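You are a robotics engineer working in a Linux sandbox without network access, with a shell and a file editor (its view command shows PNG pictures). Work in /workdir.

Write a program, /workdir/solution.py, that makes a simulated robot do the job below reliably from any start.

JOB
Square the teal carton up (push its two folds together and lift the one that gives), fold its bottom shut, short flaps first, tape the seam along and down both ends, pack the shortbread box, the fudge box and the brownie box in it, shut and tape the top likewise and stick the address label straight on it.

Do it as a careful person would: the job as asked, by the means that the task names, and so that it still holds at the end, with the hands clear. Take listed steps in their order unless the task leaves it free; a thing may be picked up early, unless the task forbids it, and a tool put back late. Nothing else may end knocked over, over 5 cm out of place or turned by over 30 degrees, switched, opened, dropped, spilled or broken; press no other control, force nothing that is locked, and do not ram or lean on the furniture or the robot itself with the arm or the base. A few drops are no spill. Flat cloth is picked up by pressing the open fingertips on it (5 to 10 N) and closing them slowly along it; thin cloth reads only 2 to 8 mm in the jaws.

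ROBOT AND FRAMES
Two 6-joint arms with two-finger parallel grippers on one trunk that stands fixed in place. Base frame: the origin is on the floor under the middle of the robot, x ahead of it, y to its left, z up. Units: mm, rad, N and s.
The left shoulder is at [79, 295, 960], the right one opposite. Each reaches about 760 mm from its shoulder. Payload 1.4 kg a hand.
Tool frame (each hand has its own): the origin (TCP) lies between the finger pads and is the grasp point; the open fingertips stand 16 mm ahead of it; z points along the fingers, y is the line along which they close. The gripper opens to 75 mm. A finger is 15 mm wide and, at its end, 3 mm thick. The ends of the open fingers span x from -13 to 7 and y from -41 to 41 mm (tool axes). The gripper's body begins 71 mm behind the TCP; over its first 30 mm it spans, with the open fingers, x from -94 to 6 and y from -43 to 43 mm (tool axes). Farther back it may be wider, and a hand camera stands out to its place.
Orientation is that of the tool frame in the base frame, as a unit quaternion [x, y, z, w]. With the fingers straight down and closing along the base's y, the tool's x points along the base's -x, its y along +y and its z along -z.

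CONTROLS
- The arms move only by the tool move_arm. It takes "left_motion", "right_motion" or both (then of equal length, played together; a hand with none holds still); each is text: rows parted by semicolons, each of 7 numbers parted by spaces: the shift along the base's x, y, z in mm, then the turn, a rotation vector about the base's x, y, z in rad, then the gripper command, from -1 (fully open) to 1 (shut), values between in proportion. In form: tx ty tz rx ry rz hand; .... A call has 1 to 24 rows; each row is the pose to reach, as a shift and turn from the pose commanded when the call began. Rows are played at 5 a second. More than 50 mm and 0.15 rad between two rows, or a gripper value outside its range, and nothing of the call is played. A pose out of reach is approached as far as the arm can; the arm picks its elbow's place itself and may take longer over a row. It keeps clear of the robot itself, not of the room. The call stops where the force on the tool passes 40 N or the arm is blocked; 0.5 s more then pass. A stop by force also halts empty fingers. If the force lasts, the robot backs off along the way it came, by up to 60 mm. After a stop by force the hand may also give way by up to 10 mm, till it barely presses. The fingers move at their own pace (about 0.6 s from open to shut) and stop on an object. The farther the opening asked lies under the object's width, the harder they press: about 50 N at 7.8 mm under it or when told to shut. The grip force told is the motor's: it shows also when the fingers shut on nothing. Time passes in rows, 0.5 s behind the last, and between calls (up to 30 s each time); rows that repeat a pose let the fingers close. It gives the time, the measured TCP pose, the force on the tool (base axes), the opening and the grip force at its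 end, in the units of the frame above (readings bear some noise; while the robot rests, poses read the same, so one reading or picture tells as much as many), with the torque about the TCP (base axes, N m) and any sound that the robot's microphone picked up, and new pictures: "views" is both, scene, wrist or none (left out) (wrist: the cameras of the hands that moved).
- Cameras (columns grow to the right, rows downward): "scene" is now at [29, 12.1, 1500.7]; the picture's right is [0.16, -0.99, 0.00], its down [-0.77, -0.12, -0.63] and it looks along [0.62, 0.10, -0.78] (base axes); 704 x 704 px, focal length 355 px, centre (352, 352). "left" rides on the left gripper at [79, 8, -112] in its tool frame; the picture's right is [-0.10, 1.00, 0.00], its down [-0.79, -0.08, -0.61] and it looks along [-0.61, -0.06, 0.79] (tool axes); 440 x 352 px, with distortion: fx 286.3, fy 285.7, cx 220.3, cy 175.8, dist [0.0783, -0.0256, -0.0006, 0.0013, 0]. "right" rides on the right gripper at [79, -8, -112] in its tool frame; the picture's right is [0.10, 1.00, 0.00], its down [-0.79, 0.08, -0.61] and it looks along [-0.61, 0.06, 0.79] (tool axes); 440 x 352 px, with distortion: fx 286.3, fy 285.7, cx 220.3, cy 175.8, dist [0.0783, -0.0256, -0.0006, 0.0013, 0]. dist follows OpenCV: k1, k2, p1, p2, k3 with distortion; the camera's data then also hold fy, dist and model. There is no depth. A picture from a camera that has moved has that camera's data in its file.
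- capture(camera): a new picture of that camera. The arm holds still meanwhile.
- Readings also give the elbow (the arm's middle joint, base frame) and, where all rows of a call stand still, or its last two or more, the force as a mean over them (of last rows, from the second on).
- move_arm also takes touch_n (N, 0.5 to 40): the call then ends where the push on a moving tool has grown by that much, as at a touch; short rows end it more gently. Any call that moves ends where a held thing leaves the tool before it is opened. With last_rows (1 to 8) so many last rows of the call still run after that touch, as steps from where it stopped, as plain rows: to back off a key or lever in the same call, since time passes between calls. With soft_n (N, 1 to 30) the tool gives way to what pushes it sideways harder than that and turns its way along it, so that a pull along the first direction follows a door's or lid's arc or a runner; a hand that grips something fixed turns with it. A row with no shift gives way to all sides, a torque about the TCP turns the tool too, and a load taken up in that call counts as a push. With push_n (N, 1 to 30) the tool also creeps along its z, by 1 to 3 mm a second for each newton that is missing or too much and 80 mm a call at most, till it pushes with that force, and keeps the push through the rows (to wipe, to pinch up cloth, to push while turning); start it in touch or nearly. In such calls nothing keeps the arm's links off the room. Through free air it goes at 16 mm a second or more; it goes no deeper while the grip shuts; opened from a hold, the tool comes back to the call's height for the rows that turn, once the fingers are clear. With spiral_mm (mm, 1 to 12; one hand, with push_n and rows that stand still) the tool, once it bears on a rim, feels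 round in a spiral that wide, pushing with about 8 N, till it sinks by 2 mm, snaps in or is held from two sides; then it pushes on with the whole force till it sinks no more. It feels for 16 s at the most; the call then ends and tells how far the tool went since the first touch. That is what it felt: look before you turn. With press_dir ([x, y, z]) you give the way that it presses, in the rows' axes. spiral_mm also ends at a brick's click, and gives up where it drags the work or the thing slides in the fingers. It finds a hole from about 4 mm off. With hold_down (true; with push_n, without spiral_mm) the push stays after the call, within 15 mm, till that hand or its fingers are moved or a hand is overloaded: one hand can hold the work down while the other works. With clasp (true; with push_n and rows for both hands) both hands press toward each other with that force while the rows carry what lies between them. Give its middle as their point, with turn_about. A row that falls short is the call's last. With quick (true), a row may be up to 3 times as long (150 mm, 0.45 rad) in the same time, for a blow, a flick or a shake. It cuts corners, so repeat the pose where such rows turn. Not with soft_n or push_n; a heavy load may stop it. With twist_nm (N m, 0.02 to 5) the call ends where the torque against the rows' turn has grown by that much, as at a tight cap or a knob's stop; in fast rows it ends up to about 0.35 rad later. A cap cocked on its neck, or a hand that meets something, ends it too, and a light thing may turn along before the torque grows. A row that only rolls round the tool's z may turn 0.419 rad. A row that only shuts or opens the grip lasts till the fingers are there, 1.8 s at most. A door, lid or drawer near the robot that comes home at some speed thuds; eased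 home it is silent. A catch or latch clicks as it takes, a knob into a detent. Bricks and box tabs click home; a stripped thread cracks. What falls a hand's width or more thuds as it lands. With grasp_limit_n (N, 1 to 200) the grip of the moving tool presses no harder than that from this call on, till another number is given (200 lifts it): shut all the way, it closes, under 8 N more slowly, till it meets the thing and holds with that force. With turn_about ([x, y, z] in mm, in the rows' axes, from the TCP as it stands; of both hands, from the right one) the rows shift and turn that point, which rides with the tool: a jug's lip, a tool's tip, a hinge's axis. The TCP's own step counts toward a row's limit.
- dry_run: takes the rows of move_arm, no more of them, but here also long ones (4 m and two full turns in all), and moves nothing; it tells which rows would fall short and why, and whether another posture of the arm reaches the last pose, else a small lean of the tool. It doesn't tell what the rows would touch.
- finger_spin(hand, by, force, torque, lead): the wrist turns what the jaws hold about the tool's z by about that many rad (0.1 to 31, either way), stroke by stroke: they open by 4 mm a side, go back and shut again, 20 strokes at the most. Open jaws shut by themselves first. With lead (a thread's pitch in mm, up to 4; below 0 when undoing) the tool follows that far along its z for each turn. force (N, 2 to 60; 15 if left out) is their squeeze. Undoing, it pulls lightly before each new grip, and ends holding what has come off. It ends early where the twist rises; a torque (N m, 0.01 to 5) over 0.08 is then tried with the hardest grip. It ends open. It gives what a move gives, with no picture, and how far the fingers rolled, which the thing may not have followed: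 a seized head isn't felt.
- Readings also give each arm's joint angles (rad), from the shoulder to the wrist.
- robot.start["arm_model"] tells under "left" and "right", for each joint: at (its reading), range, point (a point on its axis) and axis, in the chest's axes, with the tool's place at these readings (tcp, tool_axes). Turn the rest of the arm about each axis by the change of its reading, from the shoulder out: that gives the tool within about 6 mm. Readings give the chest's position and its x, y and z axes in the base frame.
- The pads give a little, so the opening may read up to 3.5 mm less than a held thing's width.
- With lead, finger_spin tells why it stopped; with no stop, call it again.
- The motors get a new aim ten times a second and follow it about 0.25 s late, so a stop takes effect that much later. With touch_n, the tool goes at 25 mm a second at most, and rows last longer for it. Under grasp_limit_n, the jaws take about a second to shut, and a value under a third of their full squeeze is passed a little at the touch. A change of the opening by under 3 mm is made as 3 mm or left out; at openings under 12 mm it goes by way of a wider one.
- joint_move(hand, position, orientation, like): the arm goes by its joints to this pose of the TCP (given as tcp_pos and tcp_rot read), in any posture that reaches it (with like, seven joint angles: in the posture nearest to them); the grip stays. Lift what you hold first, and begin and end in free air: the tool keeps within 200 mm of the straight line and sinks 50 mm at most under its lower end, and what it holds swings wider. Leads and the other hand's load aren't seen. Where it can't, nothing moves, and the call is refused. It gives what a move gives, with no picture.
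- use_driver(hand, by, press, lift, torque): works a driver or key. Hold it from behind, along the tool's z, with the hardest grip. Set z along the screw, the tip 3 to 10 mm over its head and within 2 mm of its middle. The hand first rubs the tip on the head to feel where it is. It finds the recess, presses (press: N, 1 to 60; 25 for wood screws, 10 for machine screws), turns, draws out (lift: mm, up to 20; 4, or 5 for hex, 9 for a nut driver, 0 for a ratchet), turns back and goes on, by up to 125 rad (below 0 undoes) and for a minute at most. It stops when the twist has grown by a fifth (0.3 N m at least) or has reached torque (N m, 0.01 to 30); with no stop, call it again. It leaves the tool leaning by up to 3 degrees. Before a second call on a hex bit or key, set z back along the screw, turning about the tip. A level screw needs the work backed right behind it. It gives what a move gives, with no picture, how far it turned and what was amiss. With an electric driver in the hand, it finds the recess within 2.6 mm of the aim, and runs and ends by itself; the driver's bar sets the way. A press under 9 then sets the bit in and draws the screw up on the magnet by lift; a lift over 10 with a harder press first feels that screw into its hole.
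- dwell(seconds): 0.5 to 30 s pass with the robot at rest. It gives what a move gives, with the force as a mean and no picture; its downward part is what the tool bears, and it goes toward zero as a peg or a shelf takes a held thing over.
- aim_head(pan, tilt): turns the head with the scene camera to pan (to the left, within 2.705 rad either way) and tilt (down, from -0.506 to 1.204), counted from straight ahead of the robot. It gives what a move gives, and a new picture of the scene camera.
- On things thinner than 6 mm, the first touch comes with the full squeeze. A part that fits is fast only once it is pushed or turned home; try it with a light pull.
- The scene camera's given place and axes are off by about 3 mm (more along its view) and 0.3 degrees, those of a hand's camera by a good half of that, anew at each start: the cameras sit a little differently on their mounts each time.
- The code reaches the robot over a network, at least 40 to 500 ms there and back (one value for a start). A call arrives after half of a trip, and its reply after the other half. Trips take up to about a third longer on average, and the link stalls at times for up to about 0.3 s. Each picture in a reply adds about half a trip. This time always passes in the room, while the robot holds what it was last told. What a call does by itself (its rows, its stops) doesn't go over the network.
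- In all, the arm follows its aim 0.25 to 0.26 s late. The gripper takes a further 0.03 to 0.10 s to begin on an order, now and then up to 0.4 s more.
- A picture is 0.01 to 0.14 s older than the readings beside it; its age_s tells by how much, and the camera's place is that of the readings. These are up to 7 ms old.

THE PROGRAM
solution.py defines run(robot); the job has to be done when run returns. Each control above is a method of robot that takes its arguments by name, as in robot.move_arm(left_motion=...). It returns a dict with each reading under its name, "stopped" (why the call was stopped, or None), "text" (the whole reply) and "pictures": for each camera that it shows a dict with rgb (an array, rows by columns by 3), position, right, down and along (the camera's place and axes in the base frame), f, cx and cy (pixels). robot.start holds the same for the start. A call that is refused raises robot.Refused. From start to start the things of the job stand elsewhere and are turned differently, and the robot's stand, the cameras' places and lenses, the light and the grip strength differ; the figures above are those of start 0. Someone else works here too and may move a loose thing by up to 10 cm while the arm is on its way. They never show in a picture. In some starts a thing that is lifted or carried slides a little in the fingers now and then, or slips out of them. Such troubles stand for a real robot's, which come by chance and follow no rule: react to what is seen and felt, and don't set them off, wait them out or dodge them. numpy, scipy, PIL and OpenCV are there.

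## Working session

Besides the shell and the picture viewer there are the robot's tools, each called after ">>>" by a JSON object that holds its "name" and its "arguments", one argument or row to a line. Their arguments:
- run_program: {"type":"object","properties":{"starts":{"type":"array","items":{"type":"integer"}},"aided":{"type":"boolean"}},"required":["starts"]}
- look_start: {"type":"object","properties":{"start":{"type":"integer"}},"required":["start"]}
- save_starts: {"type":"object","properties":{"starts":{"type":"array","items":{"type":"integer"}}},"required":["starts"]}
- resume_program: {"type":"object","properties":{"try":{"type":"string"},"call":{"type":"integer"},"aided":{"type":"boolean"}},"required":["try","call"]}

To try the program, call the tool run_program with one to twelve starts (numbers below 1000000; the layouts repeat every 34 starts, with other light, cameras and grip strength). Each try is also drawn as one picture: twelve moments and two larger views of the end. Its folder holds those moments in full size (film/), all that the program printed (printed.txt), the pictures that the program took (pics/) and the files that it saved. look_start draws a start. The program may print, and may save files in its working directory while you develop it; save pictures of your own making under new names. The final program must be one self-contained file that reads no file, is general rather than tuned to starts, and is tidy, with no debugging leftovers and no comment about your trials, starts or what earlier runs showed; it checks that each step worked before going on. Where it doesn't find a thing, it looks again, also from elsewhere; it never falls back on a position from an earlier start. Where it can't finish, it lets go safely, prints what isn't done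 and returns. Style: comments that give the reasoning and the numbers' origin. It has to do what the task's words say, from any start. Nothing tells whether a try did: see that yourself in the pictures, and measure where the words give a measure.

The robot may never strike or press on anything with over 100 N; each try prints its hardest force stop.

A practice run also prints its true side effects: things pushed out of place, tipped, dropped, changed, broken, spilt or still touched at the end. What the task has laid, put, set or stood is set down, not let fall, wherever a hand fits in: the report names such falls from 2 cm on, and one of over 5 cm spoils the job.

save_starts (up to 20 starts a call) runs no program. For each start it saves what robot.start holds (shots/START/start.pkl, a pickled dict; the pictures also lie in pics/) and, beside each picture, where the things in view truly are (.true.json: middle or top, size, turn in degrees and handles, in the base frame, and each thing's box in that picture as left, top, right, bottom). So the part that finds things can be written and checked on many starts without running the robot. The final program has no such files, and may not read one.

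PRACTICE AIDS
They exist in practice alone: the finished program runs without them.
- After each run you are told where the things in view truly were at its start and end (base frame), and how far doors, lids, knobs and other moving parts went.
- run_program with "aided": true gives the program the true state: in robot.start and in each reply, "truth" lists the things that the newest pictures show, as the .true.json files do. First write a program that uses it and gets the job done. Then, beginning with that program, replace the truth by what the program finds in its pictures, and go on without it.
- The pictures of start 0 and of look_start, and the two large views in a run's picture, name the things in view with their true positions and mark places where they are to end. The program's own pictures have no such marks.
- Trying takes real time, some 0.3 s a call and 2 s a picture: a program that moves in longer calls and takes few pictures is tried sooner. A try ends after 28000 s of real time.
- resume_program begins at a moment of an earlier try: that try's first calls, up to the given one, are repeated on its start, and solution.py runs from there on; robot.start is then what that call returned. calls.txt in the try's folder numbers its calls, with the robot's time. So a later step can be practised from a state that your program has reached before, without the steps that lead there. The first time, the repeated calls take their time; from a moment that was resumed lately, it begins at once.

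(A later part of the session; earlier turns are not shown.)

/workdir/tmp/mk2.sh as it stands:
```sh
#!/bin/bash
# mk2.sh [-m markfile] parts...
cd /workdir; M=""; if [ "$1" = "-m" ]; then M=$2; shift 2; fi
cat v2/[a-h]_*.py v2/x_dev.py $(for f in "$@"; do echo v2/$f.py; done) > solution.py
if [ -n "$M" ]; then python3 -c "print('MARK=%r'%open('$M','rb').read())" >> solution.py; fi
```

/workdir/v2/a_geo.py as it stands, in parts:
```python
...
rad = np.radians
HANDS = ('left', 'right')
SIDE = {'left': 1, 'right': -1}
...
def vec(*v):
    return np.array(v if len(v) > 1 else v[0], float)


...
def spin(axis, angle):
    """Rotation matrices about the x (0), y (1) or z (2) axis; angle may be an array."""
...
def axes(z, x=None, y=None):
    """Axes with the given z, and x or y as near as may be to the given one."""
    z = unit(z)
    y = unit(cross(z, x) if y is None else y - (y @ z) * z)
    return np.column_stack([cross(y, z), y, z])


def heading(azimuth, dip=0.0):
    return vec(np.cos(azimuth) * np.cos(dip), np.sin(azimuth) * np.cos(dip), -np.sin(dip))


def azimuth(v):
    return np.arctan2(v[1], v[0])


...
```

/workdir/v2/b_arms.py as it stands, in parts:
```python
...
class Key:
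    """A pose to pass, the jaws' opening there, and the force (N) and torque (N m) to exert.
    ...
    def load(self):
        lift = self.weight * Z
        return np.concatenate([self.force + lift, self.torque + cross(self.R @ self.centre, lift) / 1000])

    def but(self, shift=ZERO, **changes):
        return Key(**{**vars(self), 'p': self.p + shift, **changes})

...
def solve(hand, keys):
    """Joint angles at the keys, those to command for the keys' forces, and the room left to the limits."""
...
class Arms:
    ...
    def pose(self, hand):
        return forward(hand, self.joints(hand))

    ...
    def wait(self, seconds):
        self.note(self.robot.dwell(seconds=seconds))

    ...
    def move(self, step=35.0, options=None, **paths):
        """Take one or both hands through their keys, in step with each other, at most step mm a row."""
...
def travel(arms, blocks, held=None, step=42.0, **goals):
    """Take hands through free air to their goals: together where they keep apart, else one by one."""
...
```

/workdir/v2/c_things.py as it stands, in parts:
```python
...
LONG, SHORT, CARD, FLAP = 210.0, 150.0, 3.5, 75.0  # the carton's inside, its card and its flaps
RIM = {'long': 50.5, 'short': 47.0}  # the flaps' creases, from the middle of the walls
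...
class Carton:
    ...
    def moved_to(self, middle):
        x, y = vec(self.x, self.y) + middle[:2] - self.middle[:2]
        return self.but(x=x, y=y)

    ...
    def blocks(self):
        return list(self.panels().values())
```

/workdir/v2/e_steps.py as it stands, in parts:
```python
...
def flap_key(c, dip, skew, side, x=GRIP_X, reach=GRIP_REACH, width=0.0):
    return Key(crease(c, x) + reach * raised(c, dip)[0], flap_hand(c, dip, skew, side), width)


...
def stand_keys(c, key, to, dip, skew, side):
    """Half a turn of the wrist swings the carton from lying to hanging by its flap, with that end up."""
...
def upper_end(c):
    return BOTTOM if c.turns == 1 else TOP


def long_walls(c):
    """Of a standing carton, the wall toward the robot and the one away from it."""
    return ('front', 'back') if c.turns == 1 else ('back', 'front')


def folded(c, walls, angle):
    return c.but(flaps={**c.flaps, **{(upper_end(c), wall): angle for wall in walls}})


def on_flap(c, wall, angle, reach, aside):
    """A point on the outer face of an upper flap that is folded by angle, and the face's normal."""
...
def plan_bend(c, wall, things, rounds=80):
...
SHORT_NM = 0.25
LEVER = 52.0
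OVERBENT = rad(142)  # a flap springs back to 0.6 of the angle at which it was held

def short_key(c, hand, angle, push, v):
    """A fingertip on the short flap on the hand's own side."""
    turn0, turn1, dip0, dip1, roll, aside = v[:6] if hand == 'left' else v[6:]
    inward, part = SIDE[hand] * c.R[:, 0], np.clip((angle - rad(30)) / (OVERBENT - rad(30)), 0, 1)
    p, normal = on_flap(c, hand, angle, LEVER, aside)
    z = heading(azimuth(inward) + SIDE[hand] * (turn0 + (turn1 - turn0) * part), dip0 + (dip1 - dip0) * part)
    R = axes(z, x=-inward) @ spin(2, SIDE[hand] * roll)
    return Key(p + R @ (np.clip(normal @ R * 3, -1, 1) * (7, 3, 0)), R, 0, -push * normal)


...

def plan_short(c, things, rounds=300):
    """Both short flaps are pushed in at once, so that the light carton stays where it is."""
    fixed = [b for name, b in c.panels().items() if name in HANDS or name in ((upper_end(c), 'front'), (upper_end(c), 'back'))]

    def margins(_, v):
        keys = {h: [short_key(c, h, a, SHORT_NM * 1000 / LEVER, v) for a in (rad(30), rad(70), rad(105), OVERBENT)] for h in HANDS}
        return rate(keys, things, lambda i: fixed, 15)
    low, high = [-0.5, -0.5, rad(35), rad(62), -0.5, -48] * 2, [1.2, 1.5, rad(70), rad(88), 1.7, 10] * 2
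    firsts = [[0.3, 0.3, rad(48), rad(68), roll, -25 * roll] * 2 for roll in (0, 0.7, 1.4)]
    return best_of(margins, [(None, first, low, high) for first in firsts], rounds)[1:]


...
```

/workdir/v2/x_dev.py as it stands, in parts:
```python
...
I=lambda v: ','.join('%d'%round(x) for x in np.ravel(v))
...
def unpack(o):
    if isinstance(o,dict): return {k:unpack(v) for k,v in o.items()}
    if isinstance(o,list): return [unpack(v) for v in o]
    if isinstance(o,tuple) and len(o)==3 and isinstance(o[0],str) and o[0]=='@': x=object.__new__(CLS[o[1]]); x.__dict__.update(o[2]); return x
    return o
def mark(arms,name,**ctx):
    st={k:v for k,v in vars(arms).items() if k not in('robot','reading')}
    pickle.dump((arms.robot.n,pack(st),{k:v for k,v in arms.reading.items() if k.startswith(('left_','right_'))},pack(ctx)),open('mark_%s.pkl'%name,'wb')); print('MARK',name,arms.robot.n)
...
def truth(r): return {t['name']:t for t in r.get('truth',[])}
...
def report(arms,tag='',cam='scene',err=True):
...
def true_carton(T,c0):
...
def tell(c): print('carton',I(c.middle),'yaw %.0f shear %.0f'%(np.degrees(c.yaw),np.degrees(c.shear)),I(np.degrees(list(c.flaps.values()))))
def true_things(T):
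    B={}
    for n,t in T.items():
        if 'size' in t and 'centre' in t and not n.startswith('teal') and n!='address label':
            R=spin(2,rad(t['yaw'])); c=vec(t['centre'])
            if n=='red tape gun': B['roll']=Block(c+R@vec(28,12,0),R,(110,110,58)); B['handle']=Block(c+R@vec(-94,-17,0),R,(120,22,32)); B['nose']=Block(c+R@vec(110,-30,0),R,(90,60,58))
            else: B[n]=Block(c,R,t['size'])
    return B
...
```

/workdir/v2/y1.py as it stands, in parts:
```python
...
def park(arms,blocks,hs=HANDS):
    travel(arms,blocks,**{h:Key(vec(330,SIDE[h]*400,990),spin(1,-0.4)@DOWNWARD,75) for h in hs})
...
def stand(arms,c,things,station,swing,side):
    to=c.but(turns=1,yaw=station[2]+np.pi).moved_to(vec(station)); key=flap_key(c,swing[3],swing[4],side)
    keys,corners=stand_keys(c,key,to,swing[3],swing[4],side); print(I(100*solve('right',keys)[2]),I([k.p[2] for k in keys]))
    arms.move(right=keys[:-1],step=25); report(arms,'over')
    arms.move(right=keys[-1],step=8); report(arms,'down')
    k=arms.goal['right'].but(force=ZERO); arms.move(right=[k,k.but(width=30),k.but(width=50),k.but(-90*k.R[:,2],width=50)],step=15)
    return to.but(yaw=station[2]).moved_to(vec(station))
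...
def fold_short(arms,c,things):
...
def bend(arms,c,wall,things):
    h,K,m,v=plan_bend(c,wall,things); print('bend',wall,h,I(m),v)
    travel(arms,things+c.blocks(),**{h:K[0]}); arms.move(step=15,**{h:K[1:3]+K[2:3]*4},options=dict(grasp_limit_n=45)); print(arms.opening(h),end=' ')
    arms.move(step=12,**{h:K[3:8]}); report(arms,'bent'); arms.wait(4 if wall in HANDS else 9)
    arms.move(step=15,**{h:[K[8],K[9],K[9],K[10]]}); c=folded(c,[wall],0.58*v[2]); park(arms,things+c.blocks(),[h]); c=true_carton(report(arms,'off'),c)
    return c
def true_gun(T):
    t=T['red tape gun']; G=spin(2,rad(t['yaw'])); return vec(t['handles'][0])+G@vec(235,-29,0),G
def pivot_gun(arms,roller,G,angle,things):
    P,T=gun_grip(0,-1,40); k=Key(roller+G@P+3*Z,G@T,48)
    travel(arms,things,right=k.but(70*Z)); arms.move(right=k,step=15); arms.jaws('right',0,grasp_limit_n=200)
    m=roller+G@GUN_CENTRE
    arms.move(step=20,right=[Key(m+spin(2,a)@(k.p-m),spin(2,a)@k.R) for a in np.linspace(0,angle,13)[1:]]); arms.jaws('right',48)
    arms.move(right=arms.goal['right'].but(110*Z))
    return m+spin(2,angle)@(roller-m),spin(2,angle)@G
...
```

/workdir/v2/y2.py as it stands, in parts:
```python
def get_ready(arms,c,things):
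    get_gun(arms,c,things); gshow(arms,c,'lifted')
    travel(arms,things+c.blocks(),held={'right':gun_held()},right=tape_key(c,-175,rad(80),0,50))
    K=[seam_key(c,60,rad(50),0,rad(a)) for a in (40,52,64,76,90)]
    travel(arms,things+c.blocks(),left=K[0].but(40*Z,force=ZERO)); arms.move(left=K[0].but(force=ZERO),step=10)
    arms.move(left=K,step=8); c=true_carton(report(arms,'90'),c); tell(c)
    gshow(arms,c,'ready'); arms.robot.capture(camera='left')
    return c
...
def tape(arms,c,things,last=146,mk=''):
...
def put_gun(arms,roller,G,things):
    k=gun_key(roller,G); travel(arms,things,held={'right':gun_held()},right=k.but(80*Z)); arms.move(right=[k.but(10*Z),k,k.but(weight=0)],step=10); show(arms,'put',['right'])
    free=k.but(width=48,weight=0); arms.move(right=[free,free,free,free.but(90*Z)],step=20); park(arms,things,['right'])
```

View /workdir/tmp/s.png

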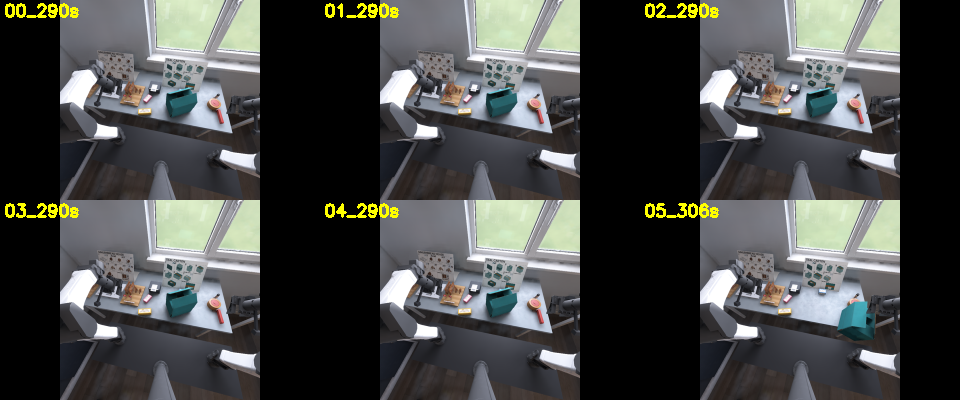

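```bash
cd /workdir; cat > v2/r6.py <<'E'
def main(arms,ctx):
    things=ctx['things']; c=stand(arms,ctx['c'],things,(480,-140,rad(-52)),ctx['swing'],ctx['side']); park(arms,things+c.blocks())
    T=report(arms,'stood'); c=true_carton(T,c); tell(c); mark(arms,'stood',c=c,things=things)
    for w in HANDS: c=bend(arms,c,w,things)
    fold_short(arms,c,things); park(arms,things+c.blocks()); c=true_carton(report(arms,'short'),c); tell(c)
    for w in long_walls(c)[::-1]: c=bend(arms,c,w,things)
    tell(c); mark(arms,'long',c=c,things=things); T=report(arms)
    B=true_things(T); things=[b for n,b in B.items() if n not in('roll','handle','nose')]
    roller,G=pivot_gun(arms,*true_gun(T),rad(60),things+c.blocks()); park(arms,things+c.blocks(),['right'])
    c=get_ready(arms,c,things); mark(arms,'gun',c=c,things=things,roller=roller,G=G)
    c=tape(arms,c,things); put_gun(arms,roller,G,things+c.blocks()); report(arms,'gun down'); mark(arms,'taped',c=c,things=things)
E
cat > tmp/st2.py <<'E'
exec(open('/workdir/tmp/lib2.py').read())
exec(open('/workdir/v2/x_dev.py').read())
n,st,last,ctx=pickle.load(open('runs/042_start24/mark_held.pkl','rb')); ctx=unpack(ctx); c=ctx['c']; swing=ctx['swing']; side=ctx['side']; things=ctx['things']
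print(I(c.middle),np.degrees(c.yaw),np.degrees(swing[3:5]),side)
for yaw in (-75,-60,-52,-40):
  for skew in (swing[4],):
    to=c.but(turns=1,yaw=rad(yaw)+np.pi).moved_to(vec(480,-140,0)); key=flap_key(c,swing[3],skew,side)
    keys,_=stand_keys(c,key,to,swing[3],skew,side); q,aim,room=solve('right',keys); print(yaw,I(100*room),I(np.degrees(q[0])),I(np.degrees(q[-1])))
  s=c.but(turns=1,yaw=rad(yaw)).moved_to(vec(480,-140,0))
  print('  bend',[ (w,)+tuple(I(x) if not isinstance(x,str) else x for x in plan_bend(s,w,things)[::2]) for w in HANDS])
  s=folded(s,HANDS,rad(25)); print('  short',I(plan_short(s,things)[1])); s=folded(s,HANDS,rad(90))
  print('  bend',[ (w,)+tuple(I(x) if not isinstance(x,str) else x for x in plan_bend(s,w,things)[::2]) for w in ('front','back')])
E
python3 tmp/st2.py
```

```text
475,-136,818 -90.0 [50.   -8.15] 1
-75 95,93,79,65,55,51,53,60,72,59,60 46,11,111,34,-34,-49 8,-9,131,24,12,84
  bend [('left', 'right', '42,99,229,32,111,31'), ('right', 'right', '40,101,228,33,114,32')]
  short 38,99,162,23,83,38,108,162,22,97,14
  bend [('front', 'left', '48,90,159,22,79,67'), ('back', 'left', '39,97,166,23,55,67')]
-60 95,93,75,58,46,39,40,47,60,77,92 46,11,111,34,-34,-49 -1,0,122,31,24,63
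  bend [('left', 'right', '47,103,229,33,113,31'), ('right', 'right', '44,104,229,32,111,30')]
  short 31,99,159,14,76,41,109,162,21,93,32
  bend [('front', 'left', '55,98,166,23,68,67'), ('back', 'left', '36,82,166,23,53,67')]
-52 95,93,73,54,40,32,31,37,50,68,88 46,11,111,34,-34,-49 -4,7,114,37,29,52
  bend [('left', 'right', '49,105,229,33,114,31'), ('right', 'right', '40,106,229,32,109,29')]
  short 45,99,159,15,74,33,110,162,24,91,26
  bend [('front', 'left', '47,94,166,23,61,67'), ('back', 'left', '39,73,166,23,54,67')]
-40 95,93,70,49,31,20,16,20,31,48,69 46,11,111,34,-34,-49 -6,17,101,48,33,36
  bend [('left', 'right', '42,107,228,30,112,29'), ('right', 'right', '43,108,229,29,106,27')]
  short 57,99,159,12,74,22,110,163,20,89,14
  bend [('front', 'left', '39,69,166,23,54,67'), ('back', 'left', '47,66,166,23,61,67')]
```

```bash
cd /workdir; tmp/mk2.sh -m runs/042_start24/mark_held.pkl y1 y2 r6; python3 tmp/fake2.py 24 2>&1 | tail -3 | cut -c1-300
```

```text
. steady 0/12/118/0/-5: 8,5,-16 [] | 45/12/132/0/-5: 51,1,-25 [] | 85/12/146/0/-5: 93,-8,-18 [] | 155/12/146/0/-5: 161,-1,-23 [] | 155/-19/146/0/0: 146,-8,-29 [] | 177/-19/146/0/0: 177,0,-28 [] | 177/-37/146/0/0: 175,2,-45 [] | 173/-37/146/-2/0: 152,8,-29 [] | 173/-37/146/-3.5/0: 142,7,-34 [] | 173/

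sim 253 s, cpu 10 s
```

>>> {"name": "resume_program", "arguments": {
  "try": "042_start24",
  "call": 45,
  "aided": true
}}

```text
start 24: the program ran to its end; ended at 258 s after 81 calls; force stops 0; side effects: oc carton back bottom is still touched; picture: runs/059_start24/film.png
truly, at the start (base frame, mm): teal carton middle [475.0, -55.0, 742.0], turned -90.0 degrees; shortbread box middle [335.0, 226.0, 759.0], turned 105.0 degrees; teal carton inside top [430.0, -55.0, 818.0], turned -90.0 degrees; fudge box middle [483.0, 241.0, 756.0], turned 157.0 degrees; brownie box middle [641.0, -105.0, 758.0], turned -86.0 degrees; address label middle [593.0, 195.0, 815.0], turned -90.0 degrees; teal carton back bottom flap middle [386.0, -205.0, 751.0], turned to 0.0 degrees (shut 90.0, open 0.0); teal carton front bottom flap middle [386.0, -55.0, 742.0], turned to 0.0 degrees (shut 90.0, open 0.0); teal carton left bottom flap middle [390.0, -25.0, 748.0], turned to 0.0 degrees (shut 90.0, open 0.0); teal carton back wall middle [475.0, -205.0, 751.0], turned to 178.0 degrees (shut 90.0, open 0.0); swirl lollipop middle [448.0, 408.0, 779.0], turned -90.0 degrees; peppermint stick middle [401.0, 408.0, 772.0], turned 0.0 degrees; teal carton left wall middle [475.0, -25.0, 748.0], turned to 2.0 degrees (shut 90.0, open 0.0); teal carton back top flap middle [564.0, -205.0, 751.0], turned to 0.0 degrees (shut 90.0, open 0.0); green-dotted tree biscuit middle [555.0, 386.0, 783.0], turned 0.0 degrees; label feeder middle [631.0, 195.0, 777.0], turned -90.0 degrees
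truly, at the end (base frame, mm): teal carton middle [480.0, -179.0, 806.0], turned 127.0 degrees; shortbread box middle [335.0, 226.0, 759.0], turned 105.0 degrees; fudge box middle [483.0, 241.0, 756.0], turned 157.0 degrees; brownie box middle [655.0, -95.0, 758.0], turned -80.0 degrees; address label middle [593.0, 195.0, 815.0], turned -90.0 degrees; teal carton back bottom flap middle [478.0, -173.0, 985.0], turned to -2.5 degrees (shut 90.0, open 0.0); teal carton back wall middle [417.0, -220.0, 940.0], turned to 92.6 degrees (shut 90.0, open 0.0); teal carton back top flap middle [356.0, -266.0, 895.0], turned to 3.0 degrees (shut 90.0, open 0.0); teal carton front bottom flap middle [542.0, -132.0, 849.0], turned to -0.4 degrees (shut 90.0, open 0.0); teal carton left bottom flap middle [545.0, -223.0, 906.0], turned to 50.5 degrees (shut 90.0, open 0.0); teal carton left top flap middle [453.0, -328.0, 831.0], turned to 1.3 degrees (shut 90.0, open 0.0); teal carton left wall middle [513.0, -284.0, 873.0], turned to 87.4 degrees (shut 90.0, open 0.0); teal carton front top flap middle [418.0, -226.0, 763.0], turned to -0.1 degrees (shut 90.0, open 0.0); red tape gun middle [504.0, -428.0, 769.0], turned 5.0 degrees; carton leaflet middle [789.0, -80.0, 873.0], turned -90.0 degrees; label feeder middle [631.0, 195.0, 777.0], turned -90.0 degrees
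truly, parts that move: teal carton back bottom flap turns from 90 (shut) to 0 (open) degrees: 0 at the start, -59 to 6.6 on the way, -2.5 at the end; teal carton front bottom flap turns from 90 (shut) to 0 (open) degrees: 0 at the start, -0.4 to 7.3 on the way, -0.4 at the end; teal carton left bottom flap turns from 90 (shut) to 0 (open) degrees: 0 at the start, -0.8 to 85.9 on the way, 50.5 at the end; teal carton back wall turns from 90 (shut) to 0 (open) degrees: 178 at the start, 45 to 178 on the way, 92.6 at the end; teal carton left wall turns from 90 (shut) to 0 (open) degrees: 2 at the start, 2 to 135 on the way, 87.4 at the end; teal carton back top flap turns from 90 (shut) to 0 (open) degrees: 0 at the start, -4.9 to 15 on the way, 3 at the end; teal carton left top flap turns from 90 (shut) to 0 (open) degrees: 0 at the start, 0 to 1.3 on the way, 1.3 at the end; teal carton front top flap turns from 90 (shut) to 0 (open) degrees: 0 at the start, -0.1 to 7 on the way, -0.1 at the end
.6,-3.9 R e8,-17,5 f-1.2,4.0,-5.8 # bbf=-31 lbf=62 lw=88 rbf=98 | 554,-87,866 y127 t90
109,70 3.1 5.8  L e3,3,12 f0.5,-0.9,-6.1 R e7,-15,5 f-1.0,3.7,-6.4 # bbf=-31 lbf=67 lw=87 rbf=101 | 554,-86,866 y127 t90
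115,76 3.8 6.5  L e3,3,11 f0.1,-0.2,-6.5 R e7,-15,5 f-0.6,3.3,-7.8 # bbf=-31 lbf=77 lw=87 rbf=109 | 554,-86,866 y127 t90
146,77 4.5 7.2  L e-3,11,-7 f-1.7,1.3,-2.7 R e8,-15,11 f-0.1,2.9,-9.8 # bbf=-31 ftf=3 lbf=77 lw=87 | 554,-86,866 y127 t90
151,77 3.4 8.3  L e-1,8,-3 f-1.7,1.5,-1.7 R e9,-15,11 f0.6,3.1,-11.6 # bbf=-31 ftf=3 lbf=78 lw=87 | 554,-86,866 y127 t90
149,77 2.8 9.0  L e1,7,-2 f-1.0,0.7,-2.1 R e9,-15,11 f0.8,3.2,-12.0 # bbf=-31 ftf=3 lbf=79 lw=87 | 555,-86,866 y127 t90
149,77 2.3 9.0  L e1,7,-2 f-0.6,0.1,-2.1 R e9,-15,11 f0.8,3.2,-12.0 # bbf=-31 ftf=3 lbf=79 lw=87 | 555,-86,866 y127 t90
146,77 2.0 9.0  L e2,5,-1 f-0.5,0.1,-2.1 R e9,-14,11 f0.7,3.0,-11.7 # bbf=-31 ftf=3 lbf=79 lw=87 | 555,-86,866 y127 t90
146,78 2.0 9.0  L e2,5,-1 f-0.5,0.1,-2.1 R e8,-15,11 f0.7,3.1,-11.9 # bbf=-31 ftf=3 lbf=80 lw=87 | 555,-86,866 y127 t90
146,78 2.0 9.0  L e2,5,-1 f-0.5,0.1,-2.1 R e9,-14,11 f0.7,2.8,-11.7 # bbf=-31 ftf=3 lbf=80 lw=87 | 555,-86,866 y127 t90
146,79 2.0 9.0  L e2,5,-1 f-0.5,0.1,-2.1 R e9,-15,11 f0.5,2.7,-11.5 # bbf=-31 ftf=3 lbf=81 lw=87 | 555,-86,866 y127 t90
146,79 2.0 9.0  L e2,5,-1 f-0.5,0.1,-2.1 R e9,-15,12 f0.6,2.8,-12.0 # bbf=-31 ftf=3 lbf=81 lw=87 | 555,-86,866 y127 t90
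146,79 2.0 9.0  L e2,5,-1 f-0.5,0.1,-2.1 R e9,-14,11 f0.7,2.7,-11.9 # bbf=-31 ftf=3 lbf=82 lw=87 | 555,-86,866 y127 t90
146,80 2.0 9.0  L e2,5,-1 f-0.5,0.1,-2.1 R e9,-14,11 f0.6,2.6,-11.7 # bbf=-31 ftf=3 lbf=82 lw=87 | 555,-86,866 y127 t90
dwelt L e2,5,-1 f-0.5,0.1,-2.1 R e9,-14,10 f0.5,2.5,-11.0 # bbf=-31 ftf=3 lbf=85 lw=87 | 555,-86,866 y127 t90
off L e1,1,-5 f-1.2,0.9,1.3 R e0,-2,1 f-0.2,0.3,-0.2 # bbf=-31 lbf=50 lw=87 rbf=82 | 550,-73,866 y127 t90
short L e-1,1,0 f-0.0,-0.3,0.4 R e1,0,-2 f-0.3,0.0,0.7 # bbf=-31 lbf=50 | 550,-73,866 y127 t90
carton 486,-116,866 yaw -53 shear 87 -32,29,0,51,0,0,0,0
bend back left 23,72,158,18,52,67 [81.   -1.39  1.27]
2.6 bent L e-9,-20,58 f2.2,2.5,-9.4 R e1,0,-2 f-0.3,0.0,1.0 # bbf=-31 btf=14 fbf=7 lbf=51 lw=91 rbf=83 rtf=-9 | 526,-99,890 y135 t102
off L e1,-5,0 f-0.3,0.7,0.4 R e0,0,-3 f-0.5,0.1,1.8 # bbf=-31 btf=3 lbf=50 | 539,-75,866 y145 t90
bend front left 27,21,160,24,53,67 [-81.     1.37   1.27]
2.6 TROUBLE stopped in row 24 (left hand): the arm was blocked; the commanded pose is now the measured one [1047, 1222, 1130, 316, 344]
```

```bash
cd /workdir; cut -c1-200 runs/042_start24/printed.txt | head -30; echo; cut -c1-200 runs/043_start24/printed.txt | head; echo; cut -c1-170 runs/055_start24/printed.txt | head -40; echo; cut -c1-170 runs/059_start24/printed.txt | head -22
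```

```text
set L e-1,2,-3 f-0.3,0.3,-3.1 R e3,0,4 f0.4,-0.2,-2.0 # bbf=-48 lw=2 | 481,-57,743 y-88 t1
half L e2,3,-4 f-0.5,-3.4,-1.4 R e7,5,9 f1.9,4.7,-2.8 # bbf=-46 ftf=1 lw=50 | 484,-79,744 y-89 t2
up L e0,-1,3 f0.6,-3.3,0.7 R e6,7,10 f1.3,3.0,-5.5 # bbf=-47 lw=104 | 491,-135,742 y-89 t0
alone L e-1,-2,-4 f-0.6,1.2,0.4 R e4,7,8 f0.8,-0.1,-8.6 # bbf=-47 lw=104 | 490,-137,742 y-89 t0
bent L e0,1,2 f0.8,0.1,-2.0 R e1,-2,8 f1.4,0.9,-8.3 # bbf=-47 lw=135 | 485,-146,742 y-91 t0
square L e-1,1,2 f0.9,0.1,-2.0 R e3,0,4 f-0.7,-0.1,-1.1 # bbf=-47 lw=108 | 484,-188,742 y-90 t1
hang L e-1,1,2 f0.9,0.1,-2.0 R e4,-3,4 f-1.6,0.5,0.8 # bbf=-42 lw=102 | 469,-174,754 y-90 t6
hang L e-1,0,1 f0.8,0.1,-1.6 R e4,-2,5 f-1.5,0.4,0.7 # bbf=-42 lw=102 | 469,-174,754 y-90 t6
MARK held 45
95,93,85,77,73,75,84,96,74,49,42 939,934,963,989,1009,1019,1019,1007,984,952,932
off L e-1,0,1 f0.8,0.1,-1.6 R e3,-1,5 f-0.4,0.3,-0.1 # bbf=-41 lw=101 | 467,-172,755 y-90 t7
side L e-1,1,1 f0.8,0.0,-1.6 R e-1,-1,-2 f-0.0,-0.1,1.6 # bbf=-33 lw=92 | 487,-19,893 y-177 t70
over L e-2,1,2 f0.9,-0.0,-2.0 R e-2,-2,-4 f2.1,1.8,-0.4 # bbf=-35 lw=91 | 556,-86,905 y104 t103
down L e-2,1,2 f0.9,-0.0,-2.0 R e6,2,8 f-2.1,-1.3,-1.6 # bbf=-43 lw=91 | 564,-84,886 y104 t97
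stood L e-2,0,2 f1.0,0.1,-1.9 R e-2,-3,-1 f0.3,0.3,-0.3 # bbf=-31 lw=90 | 597,-76,866 y104 t90
{'x': np.float64(598.698017520983), 'y': np.float64(-75.57663668270058), 'yaw': np.float64(-1.3264502315156903), 'turns': 1, 'shear': np.float64(1.583013631558857), 'flaps': {(-1, 'front'): np.float64
MARK stood 56

95,93,83,71,62,58,60,66,52,15,15 939,934,961,988,1010,1024,1030,1025,1011,991,936
over L e-2,1,2 f0.9,-0.0,-2.0 R e-2,-1,-2 f0.7,0.4,0.7 # bbf=-34 lw=91 | 531,-83,903 y94 t89
down L e-2,1,2 f0.9,-0.0,-2.0 R e5,3,11 f0.9,0.9,-4.5 # bbf=-36 btf=-5 lw=88 | 541,-85,866 y94 t90
stood L e-3,1,2 f1.0,-0.1,-1.9 R e-1,2,4 f0.8,-0.4,-2.0 # bbf=-31 lw=88 | 539,-85,866 y94 t90
carton 462,-88,866 yaw -86 shear 88 -32,0,0,0,0,0,0,0
MARK stood 53
short 58,100,157,47,83,49,107,157,42,95,26,23 [ 37.85   0.44   1.12   0.07   0.09   0.59   0.96   1.12   0.41   0.03 -18.43]
s0 L e0,1,-2 f0.2,-0.5,-0.0 R e-1,-1,-3 f-0.7,-0.3,1.5 # bbf=-31 lbf=1 lw=86 | 538,-86,866 y93 t90
s22 L e-7,-9,-4 f0.1,-1.4,-0.1 R e-11,13,-8 f-1.0,1.3,1.9 # bbf=-31 lbf=4 lw=52 rbf=3 | 495,-93,866 y118 t90
s45 L e-10,-1,-14 f0.2,-1.9,-1.5 R e-13,10,-8 f0.6,1.2,-1.8 # bbf=-31 fbf=-1 lbf=4 lw=40 rbf=2 | 495,-101,866 y119 t90

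drag right 56,104,234,63,125 [0. 0.]
2.6 off L e-2,1,2 f1.0,-0.0,-1.8 R e-2,-1,-1 f0.2,0.2,0.3 # bbf=-30 lw=85 | 522,-46,866 y119 t90
carton 453,-79,866 yaw -61 shear 86 -30,0,0,0,0,0,0,0
bend left right 48,102,228,35,112,32 [18.   -0.49  0.83]
2.6 bent L e-3,0,2 f1.1,-0.0,-1.8 R e-3,1,1 f-0.7,-0.8,-1.6 # bbf=-30 lw=85 rbf=48 | 523,-50,866 y120 t90
off L e-3,1,2 f1.1,-0.1,-1.8 R e2,-4,-4 f-1.0,0.7,2.5 # bbf=-30 lw=85 | 524,-49,866 y119 t90
bend right right 47,101,230,38,113,30 [-30.     0.46   0.81]
2.6 bent L e-3,1,2 f1.1,-0.1,-1.8 R e-1,-1,1 f-0.2,-0.4,-1.6 # bbf=-30 lbf=46 lw=86 rbf=25 | 522,-45,866 y119 t90
off L e-3,1,2 f1.1,-0.1,-1.8 R e1,-2,1 f0.0,0.2,-0.5 # bbf=-30 lbf=24 lw=85 | 522,-45,866 y119 t90
MARK bent 77
short 31,99,162,19,81,41,107,163,23,99,31 [ -0.    -0.5    0.64   1.23   1.46   5.46   0.61   0.39   0.68   1.18  -0.5  -16.14]
50,47 4.8 4.8  L e-2,1,-6 f1.3,-2.4,-2.0 R e0,-4,-6 f-1.8,2.8,-1.5 # bbf=-30 lbf=42 lw=85 rbf=42 | 520,-43,866 y119 t90
72,56 4.8 4.8  L e-1,5,-7 f0.7,-2.4,-3.5 R e7,-15,0 f-1.7,5.1,-5.5 # bbf=-30 fbf=-1 lbf=52 lw=85 rbf=65 | 521,-42,866 y119 t90
89,59 4.3 5.4  L e1,9,0 f1.5,-3.1,-6.6 R e8,-17,4 f-1.2,5.6,-7.5 # bbf=-30 fbf=-2 lbf=54 lw=85 rbf=82 | 522,-42,866 y119 t90
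92,62 4.2 6.3  L e4,10,13 f1.5,-3.4,-9.6 R e9,-16,5 f-1.3,5.1,-7.4 # bbf=-30 ftf=3 lbf=61 lw=86 rbf=84 | 523,-40,866 y119 t90
92,66 5.1 7.2  L e4,9,15 f1.7,-3.4,-11.4 R e9,-15,5 f-1.1,5.2,-9.7 # bbf=-30 fbf=-1 ftf=3 lbf=66 lw=86 rbf=84 | 523,-40,866 y119 t90
94,71 6.2 8.0  L e4,10,14 f1.4,-3.0,-12.1 R e8,-15,6 f-1.0,4.7,-10.0 # bbf=-30 fbf=-1 ftf=3 lbf=72 lw=86 rbf=85 | 523,-40,866 y119 t90
131,99 7.2 8.8  L e-4,16,-12 f-0.9,0.0,-5.6 R e-5,-6,-11 f-0.0,0.6,-4.8 # bbf=-30 lbf=107 lw=87 rbf=126 | 519,-40,866 y118 t90
157,135 5.7 7.9  L e-4,13,-4 f-1.2,2.1,-4.2 R e-7,-16,-17 f1.6,-1.2,-2.7 # bbf=-30 lbf=144 lw=87 rbf=150 | 519,-40,866 y118 t90
156,147 4.7 6.5  L e-4,10,-5 f-1.0,1.7,-3.1 R e-6,-12,-3 f2.9,-2.7,-3.7 # bbf=-30 lbf=153 lw=88 rbf=150 | 520,-40,866 y119 t90
dwelt L e-3,10,-4 f-1.0,1.6,-3.3 R e-6,-11,-3 f2.9,-2.7,-4.0 # bbf=-30 lbf=153 lw=88 rbf=150 | 520,-40,866 y119 t90
off L e0,2,-3 f-0.4,0.3,0.5 R e0,-1,0 f-0.3,0.2,-0.2 # bbf=-30 lbf=92 lw=87 rbf=90 | 520,-40,866 y119 t90
short L e-1,-1,-1 f-0.1,0.1,0.5 R e0,-2,0 f-0.0,0.2,-0.2 # bbf=-30 lbf=92 lw=87 | 520,-40,866 y119 t90
carton 451,-75,866 yaw -61 shear 88 -30,88,0,93,0,0,0,0
bend front left 46,49,167,24,73,67 [-81.     1.18   1.27]
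2.8 bent L e1,2,-3 f-0.5,-0.6,-5.7 R e-1,-2,-1 f-0.2,0.3,0.6 # bbf=73 lbf=92 lw=88 rbf=90 | 518,-41,866 y119 t90
off L e1,0,2 f0.3,0.2,-1.3 R e-1,-1,-1 f-0.2,0.3,0.7 # bbf=42 lbf=92 lw=87 | 519,-41,866 y120 t90
bend back left 19,64,164,19,58,67 [81.   -1.27  1.27]
2.6 bent L e0,1,-4 f-0.0,0.2,-5.8 R e-1,-2,-1 f-0.3,0.4,1.0 # bbf=42 fbf=74 ftf=1 lbf=92 lw=87 rbf=90
off L e-3,0,-1 f-0.4,-0.2,1.3 R e-1,-2,-1 f-0.3,0.4,0.9 # bbf=42 lbf=92 lw=87 | 519,-45,866 y119 t90
long L e-3,0,-1 f-0.4,-0.2,1.3 R e-1,-2,-1 f-0.3,0.4,0.9 # bbf=42 lbf=92 lw=87 | 519,-45,866 y119 t90
carton 450,-79,866 yaw -61 shear 87 42,88,42,93,0,0,0,0
MARK long 124
pivoted L e-3,2,1 f0.2,-0.3,-0.3 R e0,-1,-1 f-0.6,0.2,1.1 # bbf=42 lbf=92 lw=87 | 519,-45,866 y119 t90
on L e-1,-2,1 f-0.0,0.5,0.3 R e-1,-1,-1 f-0.6,0.2,1.4 # bbf=42 fbf=43 lbf=92 lw=87 rbf=90 | 519,-45,866 y119 t90
64 L e-16,10,-23 f0.3,0.7,-8.3 R e-1,-1,-2 f-0.7,0.2,1.7 # bbf=79 fbf=83 lbf=92 lw=87 rbf=90
90 L e-17,9,-6 f2.9,-2.6,-15.0 R e-1,-1,-2 f-0.7,0.2,1.7 # bbf=90 fbf=90 lbf=92 lw=87 rbf=90
carton 449,-78,866 yaw -60 shear 87 90,91,90,93,1,0,0,0
gun grip 21.8
TROUBLE stopped in row 8 (right hand): the held thing left the tool; the commanded pose is now the measured one [1025, 1162, 1123, 316, 344]

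95,93,73,54,40,32,31,37,50,68,88 939,934,970,1000,1023,1037,1041,1034,1017,991,936
over L e-1,1,2 f0.9,0.0,-1.9 R e-1,-1,-2 f-0.1,-0.2,1.7 # bbf=-33 lw=88 | 550,-93,906 y127 t90
down L e-2,1,2 f0.9,-0.0,-2.0 R e4,2,9 f0.1,0.3,-4.2 # bbf=-36 btf=-4 lw=88 | 554,-89,866 y127 t90
stood L e-2,0,2 f1.0,0.1,-2.1 R e-1,3,1 f0.3,-0.5,-0.6 # bbf=-31 lw=88 | 552,-90,866 y127 t90
carton 490,-135,866 yaw -52 shear 88 -32,0,0,0,0,0,0,0
MARK stood 53
bend left right 44,106,225,34,115,35 [28.59 -0.43  0.88]
2.6 bent L e-2,0,2 f1.0,0.0,-1.8 R e-1,3,1 f0.1,-0.7,-1.0 # bbf=-31 lw=88 rbf=50 | 556,-92,866 y127 t90
off L e-3,0,2 f1.0,0.0,-1.9 R e3,1,1 f0.0,-0.2,-0.6 # bbf=-31 lw=88 | 558,-94,866 y126 t90
bend right right 49,108,228,34,109,31 [-26.94   0.56   0.82]
2.6 bent L e-3,0,2 f1.0,0.0,-1.9 R e1,-1,2 f-0.4,-0.1,-1.9 # bbf=-31 lbf=46 lw=88 rbf=27 | 556,-93,866 y126 t90
off L e-3,0,2 f1.0,0.0,-1.9 R e0,-2,0 f0.1,0.3,-0.4 # bbf=-31 lbf=24 lw=88 | 555,-93,866 y126 t90
short 39,99,160,17,75,34,108,162,24,88,32 [ 0.01 -0.33  0.61  1.15  1.59 -0.5   1.17  0.64  0.79  1.1  -0.5  -5.95]
49,44 4.8 4.8  L e-3,3,-8 f1.5,-2.3,-2.0 R e-3,-3,-4 f-0.7,3.1,-3.7 # bbf=-31 lbf=40 lw=88 rbf=44 | 552,-89,866 y126 t90
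75,61 4.8 4.8  L e-2,6,-11 f1.5,-2.5,-3.3 R e2,-12,-3 f-1.6,3.7,-4.3 # bbf=-31 lbf=57 lw=88 rbf=70 | 552,-88,866 y126 t90
104,65 3.9 4.9  L e-2,10,-8 f0.5,-1.6,-3.9 R e8,-17,5 f-1.2,4.0,-5.8 # bbf=-31 lbf=62 lw=88 rbf=98 | 554,-87,866 y127 t90
109,70 3.1 5.8  L e3,3,12 f0.5,-0.9,-6.1 R e7,-15,5 f-1.0,3.7,-6.4 # bbf=-31 lbf=67 lw=87 rbf=101 | 554,-86,866 y127 t90
115,76 3.8 6.5  L e3,3,11 f0.1,-0.2,-6.5 R e7,-15,5 f-0.6,3.3,-7.8 # bbf=-31 lbf=77 lw=87 rbf=109 | 554,-86,866 y127 t90
146,77 4.5 7.2  L e-3,11,-7 f-1.7,1.3,-2.7 R e8,-15,11 f-0.1,2.9,-9.8 # bbf=-31 ftf=3 lbf=77 lw=87 | 554,-86,866 y127 t90
151,77 3.4 8.3  L e-1,8,-3 f-1.7,1.5,-1.7 R e9,-15,11 f0.6,3.1,-11.6 # bbf=-31 ftf=3 lbf=78 lw=87 | 554,-86,866 y127 t90
149,77 2.8 9.0  L e1,7,-2 f-1.0,0.7,-2.1 R e9,-15,11 f0.8,3.2,-12.0 # bbf=-31 ftf=3 lbf=79 lw=87 | 555,-86,866 y127 t90
149,77 2.3 9.0  L e1,7,-2 f-0.6,0.1,-2.1 R e9,-15,11 f0.8,3.2,-12.0 # bbf=-31 ftf=3 lbf=79 lw=87 | 555,-86,866 y127 t90
```

```bash
cd /workdir; python3 - <<'E'
s=open('v2/e_steps.py').read()
a=s.index('def short_key'); b=s.index('def plan_short')
s=s[:a]+'''def short_key(c, hand, angle, push, v, lever=LEVER):
    """A fingertip on the short flap on the hand's own side."""
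    turn0, turn1, dip0, dip1, roll, aside = v[:6] if hand == 'left' else v[6:]
    inward, part = SIDE[hand] * c.R[:, 0], np.clip((angle - rad(30)) / (OVERBENT - rad(30)), 0, 1)
    p, normal = on_flap(c, hand, angle, lever, aside)
    z = heading(azimuth(inward) + SIDE[hand] * (turn0 + (turn1 - turn0) * part), dip0 + (dip1 - dip0) * part)
    R = axes(z, x=-inward) @ spin(2, SIDE[hand] * roll)
    # The flap trails the aim, and a push that leans toward the crease would slide the tip there.
    return Key(p + R @ (np.clip(normal @ R * 3, -1, 1) * (7, 3, 0)), R, 0, -push * on_flap(c, hand, angle - rad(18), lever, aside)[1])


def short_state(c, hand, tip):
    """How far a short flap is folded if this fingertip lies on it, and how far from the crease that is."""
    inward = SIDE[hand] * c.R[:, 0]
    offset = tip - c.middle + (LONG + CARD) / 2 * inward - RIM['short'] * Z
    return np.arctan2(offset @ inward, offset[2]) + 5 / LEVER, np.hypot(offset @ inward, offset[2])


'''+s[b:]
s=s.replace('LEVER = 52.0','LEVER = 55.0')
open('v2/e_steps.py','w').write(s)
E
cat >> v2/y2.py <<'E'
def fold_short(arms,c,things):
    v,m=plan_short(c,things); print('short',I(m),v)
    travel(arms,things+c.blocks(),**{h:short_key(c,h,0,0,v) for h in HANDS})
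    push={h:SHORT_NM*1000/LEVER for h in HANDS}; aim={h:rad(42) for h in HANDS}; lever={h:LEVER for h in HANDS}
    arms.move(step=10,**{h:[short_key(c,h,rad(24),0,v),short_key(c,h,aim[h],0.8*push[h],v)] for h in HANDS})
    for i in range(20):
        S={h:short_state(c,h,arms.pose(h)[0]) for h in HANDS}; now={h:S[h][0] for h in HANDS}; mean=sum(now.values())/2
        T=truth(arms.robot.capture(camera='scene')) if i%2==0 else {}
        print(' '.join('%d/%d/%.1f'%(np.degrees(S[h][0]),S[h][1],push[h]) for h in HANDS),[int(t['now']) for n,t in T.items() if n.endswith('flap') and ('left' in n or 'right' in n) and t['now']>9],end=' | ')
        if min(now.values())>OVERBENT-rad(5): break
        if mean<rad(60): now={h:mean for h in HANDS}
        for h in HANDS:
            push[h]=np.clip(push[h]+4*(aim[h]-now[h])*(i>0),2,9); aim[h]=min(now[h]+rad(13),OVERBENT); lever[h]=np.clip(lever[h]+0.5*(LEVER-S[h][1]),42,75)
        arms.move(step=10,**{h:short_key(c,h,aim[h],push[h],v,lever[h]) for h in HANDS})
    arms.wait(8); report(arms,'dwelt')
    arms.move(step=20,**{h:[short_key(c,h,rad(a),0,v) for a in (125,100,70)]+[short_key(c,h,rad(70),0,v).but(70*Z)] for h in HANDS}); report(arms,'off')
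E
cat > v2/r6.py <<'E'
def main(arms,ctx):
    things=ctx['things']; c=ctx['c']
    for w in HANDS: c=bend(arms,c,w,things)
    mark(arms,'bent',c=c,things=things)
    fold_short(arms,c,things); park(arms,things+c.blocks()); T=report(arms,'short'); c=true_carton(T,folded(c,HANDS,1.57)); tell(c)
    if min(c.flaps[upper_end(c),w] for w in HANDS)<1.4: return
    for w in long_walls(c)[::-1]: c=bend(arms,c,w,things)
    tell(c); mark(arms,'long',c=c,things=things); T=report(arms)
    B=true_things(T); things=[b for n,b in B.items() if n not in('roll','handle','nose')]
    roller,G=pivot_gun(arms,*true_gun(T),rad(60),things+c.blocks()); park(arms,things+c.blocks(),['right'])
    c=get_ready(arms,c,things); mark(arms,'gun',c=c,things=things,roller=roller,G=G)
    c=tape(arms,c,things); put_gun(arms,roller,G,things+c.blocks()); report(arms,'gun down'); mark(arms,'taped',c=c,things=things)
E
tmp/mk2.sh -m runs/059_start24/mark_stood.pkl y1 y2 r6; python3 tmp/fake2.py 24 2>&1 | tail -3 | cut -c1-300
```

```text
. steady 0/12/118/0/-5: 8,5,-17 [] | 45/12/132/0/-5: 51,1,-27 [] | 85/12/146/0/-5: 93,-8,-20 [] | 154/12/146/0/-5: 160,-1,-24 [] | 154/-21/146/0/0: 146,-9,-31 [] | 176/-21/146/0/0: 177,0,-29 [] | 176/-39/146/0/0: 175,2,-47 [] | 172/-39/146/-2/0: 152,8,-31 [] | 172/-39/146/-3.5/0: 142,7,-36 [] | 172/

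sim 244 s, cpu 12 s
```

>>> {"name": "resume_program", "arguments": {
  "try": "059_start24",
  "call": 53,
  "aided": true
}}

```text
start 24: the program ran to its end; ended at 391 s after 125 calls; force stops 0; side effects: none; picture: runs/060_start24/film.png
truly, at the start (base frame, mm): teal carton middle [475.0, -55.0, 742.0], turned -90.0 degrees; shortbread box middle [335.0, 226.0, 759.0], turned 105.0 degrees; teal carton inside top [430.0, -55.0, 818.0], turned -90.0 degrees; fudge box middle [483.0, 241.0, 756.0], turned 157.0 degrees; brownie box middle [641.0, -105.0, 758.0], turned -86.0 degrees; address label middle [593.0, 195.0, 815.0], turned -90.0 degrees; teal carton back bottom flap middle [386.0, -205.0, 751.0], turned to 0.0 degrees (shut 90.0, open 0.0); teal carton front bottom flap middle [386.0, -55.0, 742.0], turned to 0.0 degrees (shut 90.0, open 0.0); teal carton left bottom flap middle [390.0, -25.0, 748.0], turned to 0.0 degrees (shut 90.0, open 0.0); teal carton back wall middle [475.0, -205.0, 751.0], turned to 178.0 degrees (shut 90.0, open 0.0); swirl lollipop middle [448.0, 408.0, 779.0], turned -90.0 degrees; peppermint stick middle [401.0, 408.0, 772.0], turned 0.0 degrees; teal carton left wall middle [475.0, -25.0, 748.0], turned to 2.0 degrees (shut 90.0, open 0.0); teal carton back top flap middle [564.0, -205.0, 751.0], turned to 0.0 degrees (shut 90.0, open 0.0); green-dotted tree biscuit middle [555.0, 386.0, 783.0], turned 0.0 degrees; label feeder middle [631.0, 195.0, 777.0], turned -90.0 degrees
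truly, at the end (base frame, mm): teal carton middle [536.0, -74.0, 866.0], turned 130.0 degrees; teal carton inside top [477.0, -124.0, 911.0], turned 130.0 degrees; teal carton back wall middle [418.0, -173.0, 866.0], turned to 90.3 degrees (shut 90.0, open 0.0); teal carton back bottom flap middle [447.0, -148.0, 917.0], turned to 90.4 degrees (shut 90.0, open 0.0); red tape gun middle [511.0, -435.0, 769.0], turned 64.0 degrees; teal carton left bottom flap middle [521.0, -176.0, 911.0], turned to 92.7 degrees (shut 90.0, open 0.0); teal carton left wall middle [546.0, -205.0, 866.0], turned to 89.7 degrees (shut 90.0, open 0.0); teal carton back top flap middle [418.0, -172.0, 778.0], turned to 0.8 degrees (shut 90.0, open 0.0); teal carton right bottom flap middle [433.0, -71.0, 913.0], turned to 90.6 degrees (shut 90.0, open 0.0); teal carton front bottom flap middle [507.0, -99.0, 917.0], turned to 90.4 degrees (shut 90.0, open 0.0); teal carton left top flap middle [546.0, -205.0, 782.0], turned to 0.1 degrees (shut 90.0, open 0.0); teal carton right wall middle [408.0, -42.0, 866.0], turned to 89.7 degrees (shut 90.0, open 0.0)
truly, parts that move: teal carton back bottom flap turns from 90 (shut) to 0 (open) degrees: 0 at the start, -42.1 to 90.5 on the way, 90.4 at the end; teal carton front bottom flap turns from 90 (shut) to 0 (open) degrees: 0 at the start, -2 to 90.4 on the way, 90.4 at the end; teal carton left bottom flap turns from 90 (shut) to 0 (open) degrees: 0 at the start, -0.7 to 153.6 on the way, 92.7 at the end; teal carton back wall turns from 90 (shut) to 0 (open) degrees: 178 at the start, 77.6 to 178 on the way, 90.3 at the end; teal carton left wall turns from 90 (shut) to 0 (open) degrees: 2 at the start, 2 to 102.4 on the way, 89.7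 at the end; teal carton back top flap turns from 90 (shut) to 0 (open) degrees: 0 at the start, -4.9 to 1 on the way, 0.8 at the end; teal carton right bottom flap turns from 90 (shut) to 0 (open) degrees: -0.1 at the start, -0.1 to 132.2 on the way, 90.6 at the end; teal carton left top flap turns from 90 (shut) to 0 (open) degrees: 0.1 at the start, 0.1 to 0.1 on the way, 0.1 at the end
     1.21   1.27]
2.8 bent L e-3,1,-4 f-0.1,0.2,-6.3 R e0,-1,-4 f-0.8,0.4,2.6 # bbf=74 fbf=36 lbf=92 lw=90 rbf=88 | 534,-76,866 y129 t90
off L e2,0,-4 f-1.5,-0.1,3.2 R e0,-1,-5 f-1.0,0.4,3.0 # bbf=42 lbf=92 lw=90 | 536,-75,866 y129 t90
carton 476,-124,866 yaw -51 shear 90 43,90,42,93,0,0,0,0
MARK long 112
 L e2,0,-4 f-1.5,-0.1,3.2 R e0,-1,-5 f-1.0,0.4,3.0 # bbf=42 lbf=92 lw=90 | 536,-75,866 y129 t90
# bbf=42 lbf=92 lw=90 | 536,-75,866 y129 t90
gun grip 21.8
lifted roller -254,21,-48 err -3,-1,1 0,-1,-1  L e3,1,-2 f-1.1,-0.2,1.8 R e1,0,-1 f0.5,0.5,4.0 # lbf=92 lw=90 | 536,-75,866 y129 t90
     handle 0,-5,-2 ctr -1,-5,-3
90 L e-15,14,-6 f3.4,-3.7,-16.1 R e1,4,-5 f-1.6,-1.2,4.9 # bbf=90 fbf=90 lbf=92 rbf=90 | 535,-74,866 y130 t90
carton 475,-122,866 yaw -50 shear 90 90,91,90,93,1,0,2,0
ready roller -168,0,-52 err 4,-3,-4 0,0,0  L e-15,14,-6 f3.4,-3.7,-16.1 R e1,4,-5 f-1.6,-1.2,4.9 # bbf=90 fbf=90 lbf=92 rbf=90 | 535,-74,866 y130 t90
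     handle 4,6,4 ctr 4,3,2
MARK gun 134
-135/-50/85/0/0: -139,-3,-50 [] | -126/-50/85/0/0: -127,-1,-50 [] | -120/-50/85/3.5/0: -124,0,-48 [rip] | -123/-25/85/3.5/0: -123,3,-28 [rip] | -123/-2/85/3.5/0: -123,1,-6 [] | -124/-2/85/0/0: -126,0,-4 [] | -123/18/85/0/0: -125,0,17 [] | -107/18/87/0/0: -104,-3,19 [] | -107/12/87/0/-2.5: -108,-3,13 [rip] | -107/12/87/0/-5: -108,0,13 [] | -75/12/95/0/-5: -80,2,14 [rip] | -45/12/105/0/-5: -45,1,15 [rip] | steady 55,105,165,28,53,64,28,204,109,94,47,31 [80.   58.   -0.74  0.47 -0.35]
steady L e0,2,-6 f-0.1,-0.4,-10.8 R e1,-1,3 f-0.3,0.2,-0.4 # bbf=90 fbf=90 lbf=92 lw=89 rbf=91 | 536,-74,866 y130 t90
0/12/118/0/-5: 3,0,18 [rip, rip] | 45/12/132/0/-5: 46,-1,18 [rip, rip] | 85/12/146/0/-5: 85,2,19 [rip, rip] | 99/12/146/0/-5: 97,1,19 [] | 99/21/146/0/0: 98,2,24 [] | 121/21/146/0/0: 126,-3,22 [] | 121/3/146/0/0: 123,0,7 [] | 117/3/146/-2/0: 111,6,5 [] | 117/3/146/-3.5/0: 110,3,5 [] | 117/-18/146/-3.5/0: 111,0,-16 [] | 117/-41/146/-3.5/0: 112,-1,-39 [] | 117/-41/138/-3.5/0: 111,0,-43 [] | 117/-41/130/-3.5/0: 110,-2,-42 [snap] | 121/-48/138/0/0: 123,-4,-51 [] | 160/-48/138/0/0: 162,-3,-49 [] | 160/60/110/0/0: 162,-1,59 [] | -200/70/80/0/0: -203,1,70 [] | end L e-1,2,-6 f-0.0,-0.3,-11.1 R e0,-1,4 f0.3,0.2,4.0 # bbf=90 fbf=90 lbf=92 lw=89 rbf=90 | 536,-74,866 y130 t90
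taped L e2,0,2 f0.3,0.2,-1.3 R e0,-1,4 f0.4,0.2,4.0 # lbf=92 lw=89 | 536,-74,866 y130 t90
put R e1,-1,0 f-0.5,0.2,0.4 gun down L e1,0,1 f0.2,0.2,-0.7 R e1,-1,-1 f-0.2,0.2,0.4 # bbf=90 lbf=92 lw=89 | 536,-74,866 y130 t90
MARK taped 177
```

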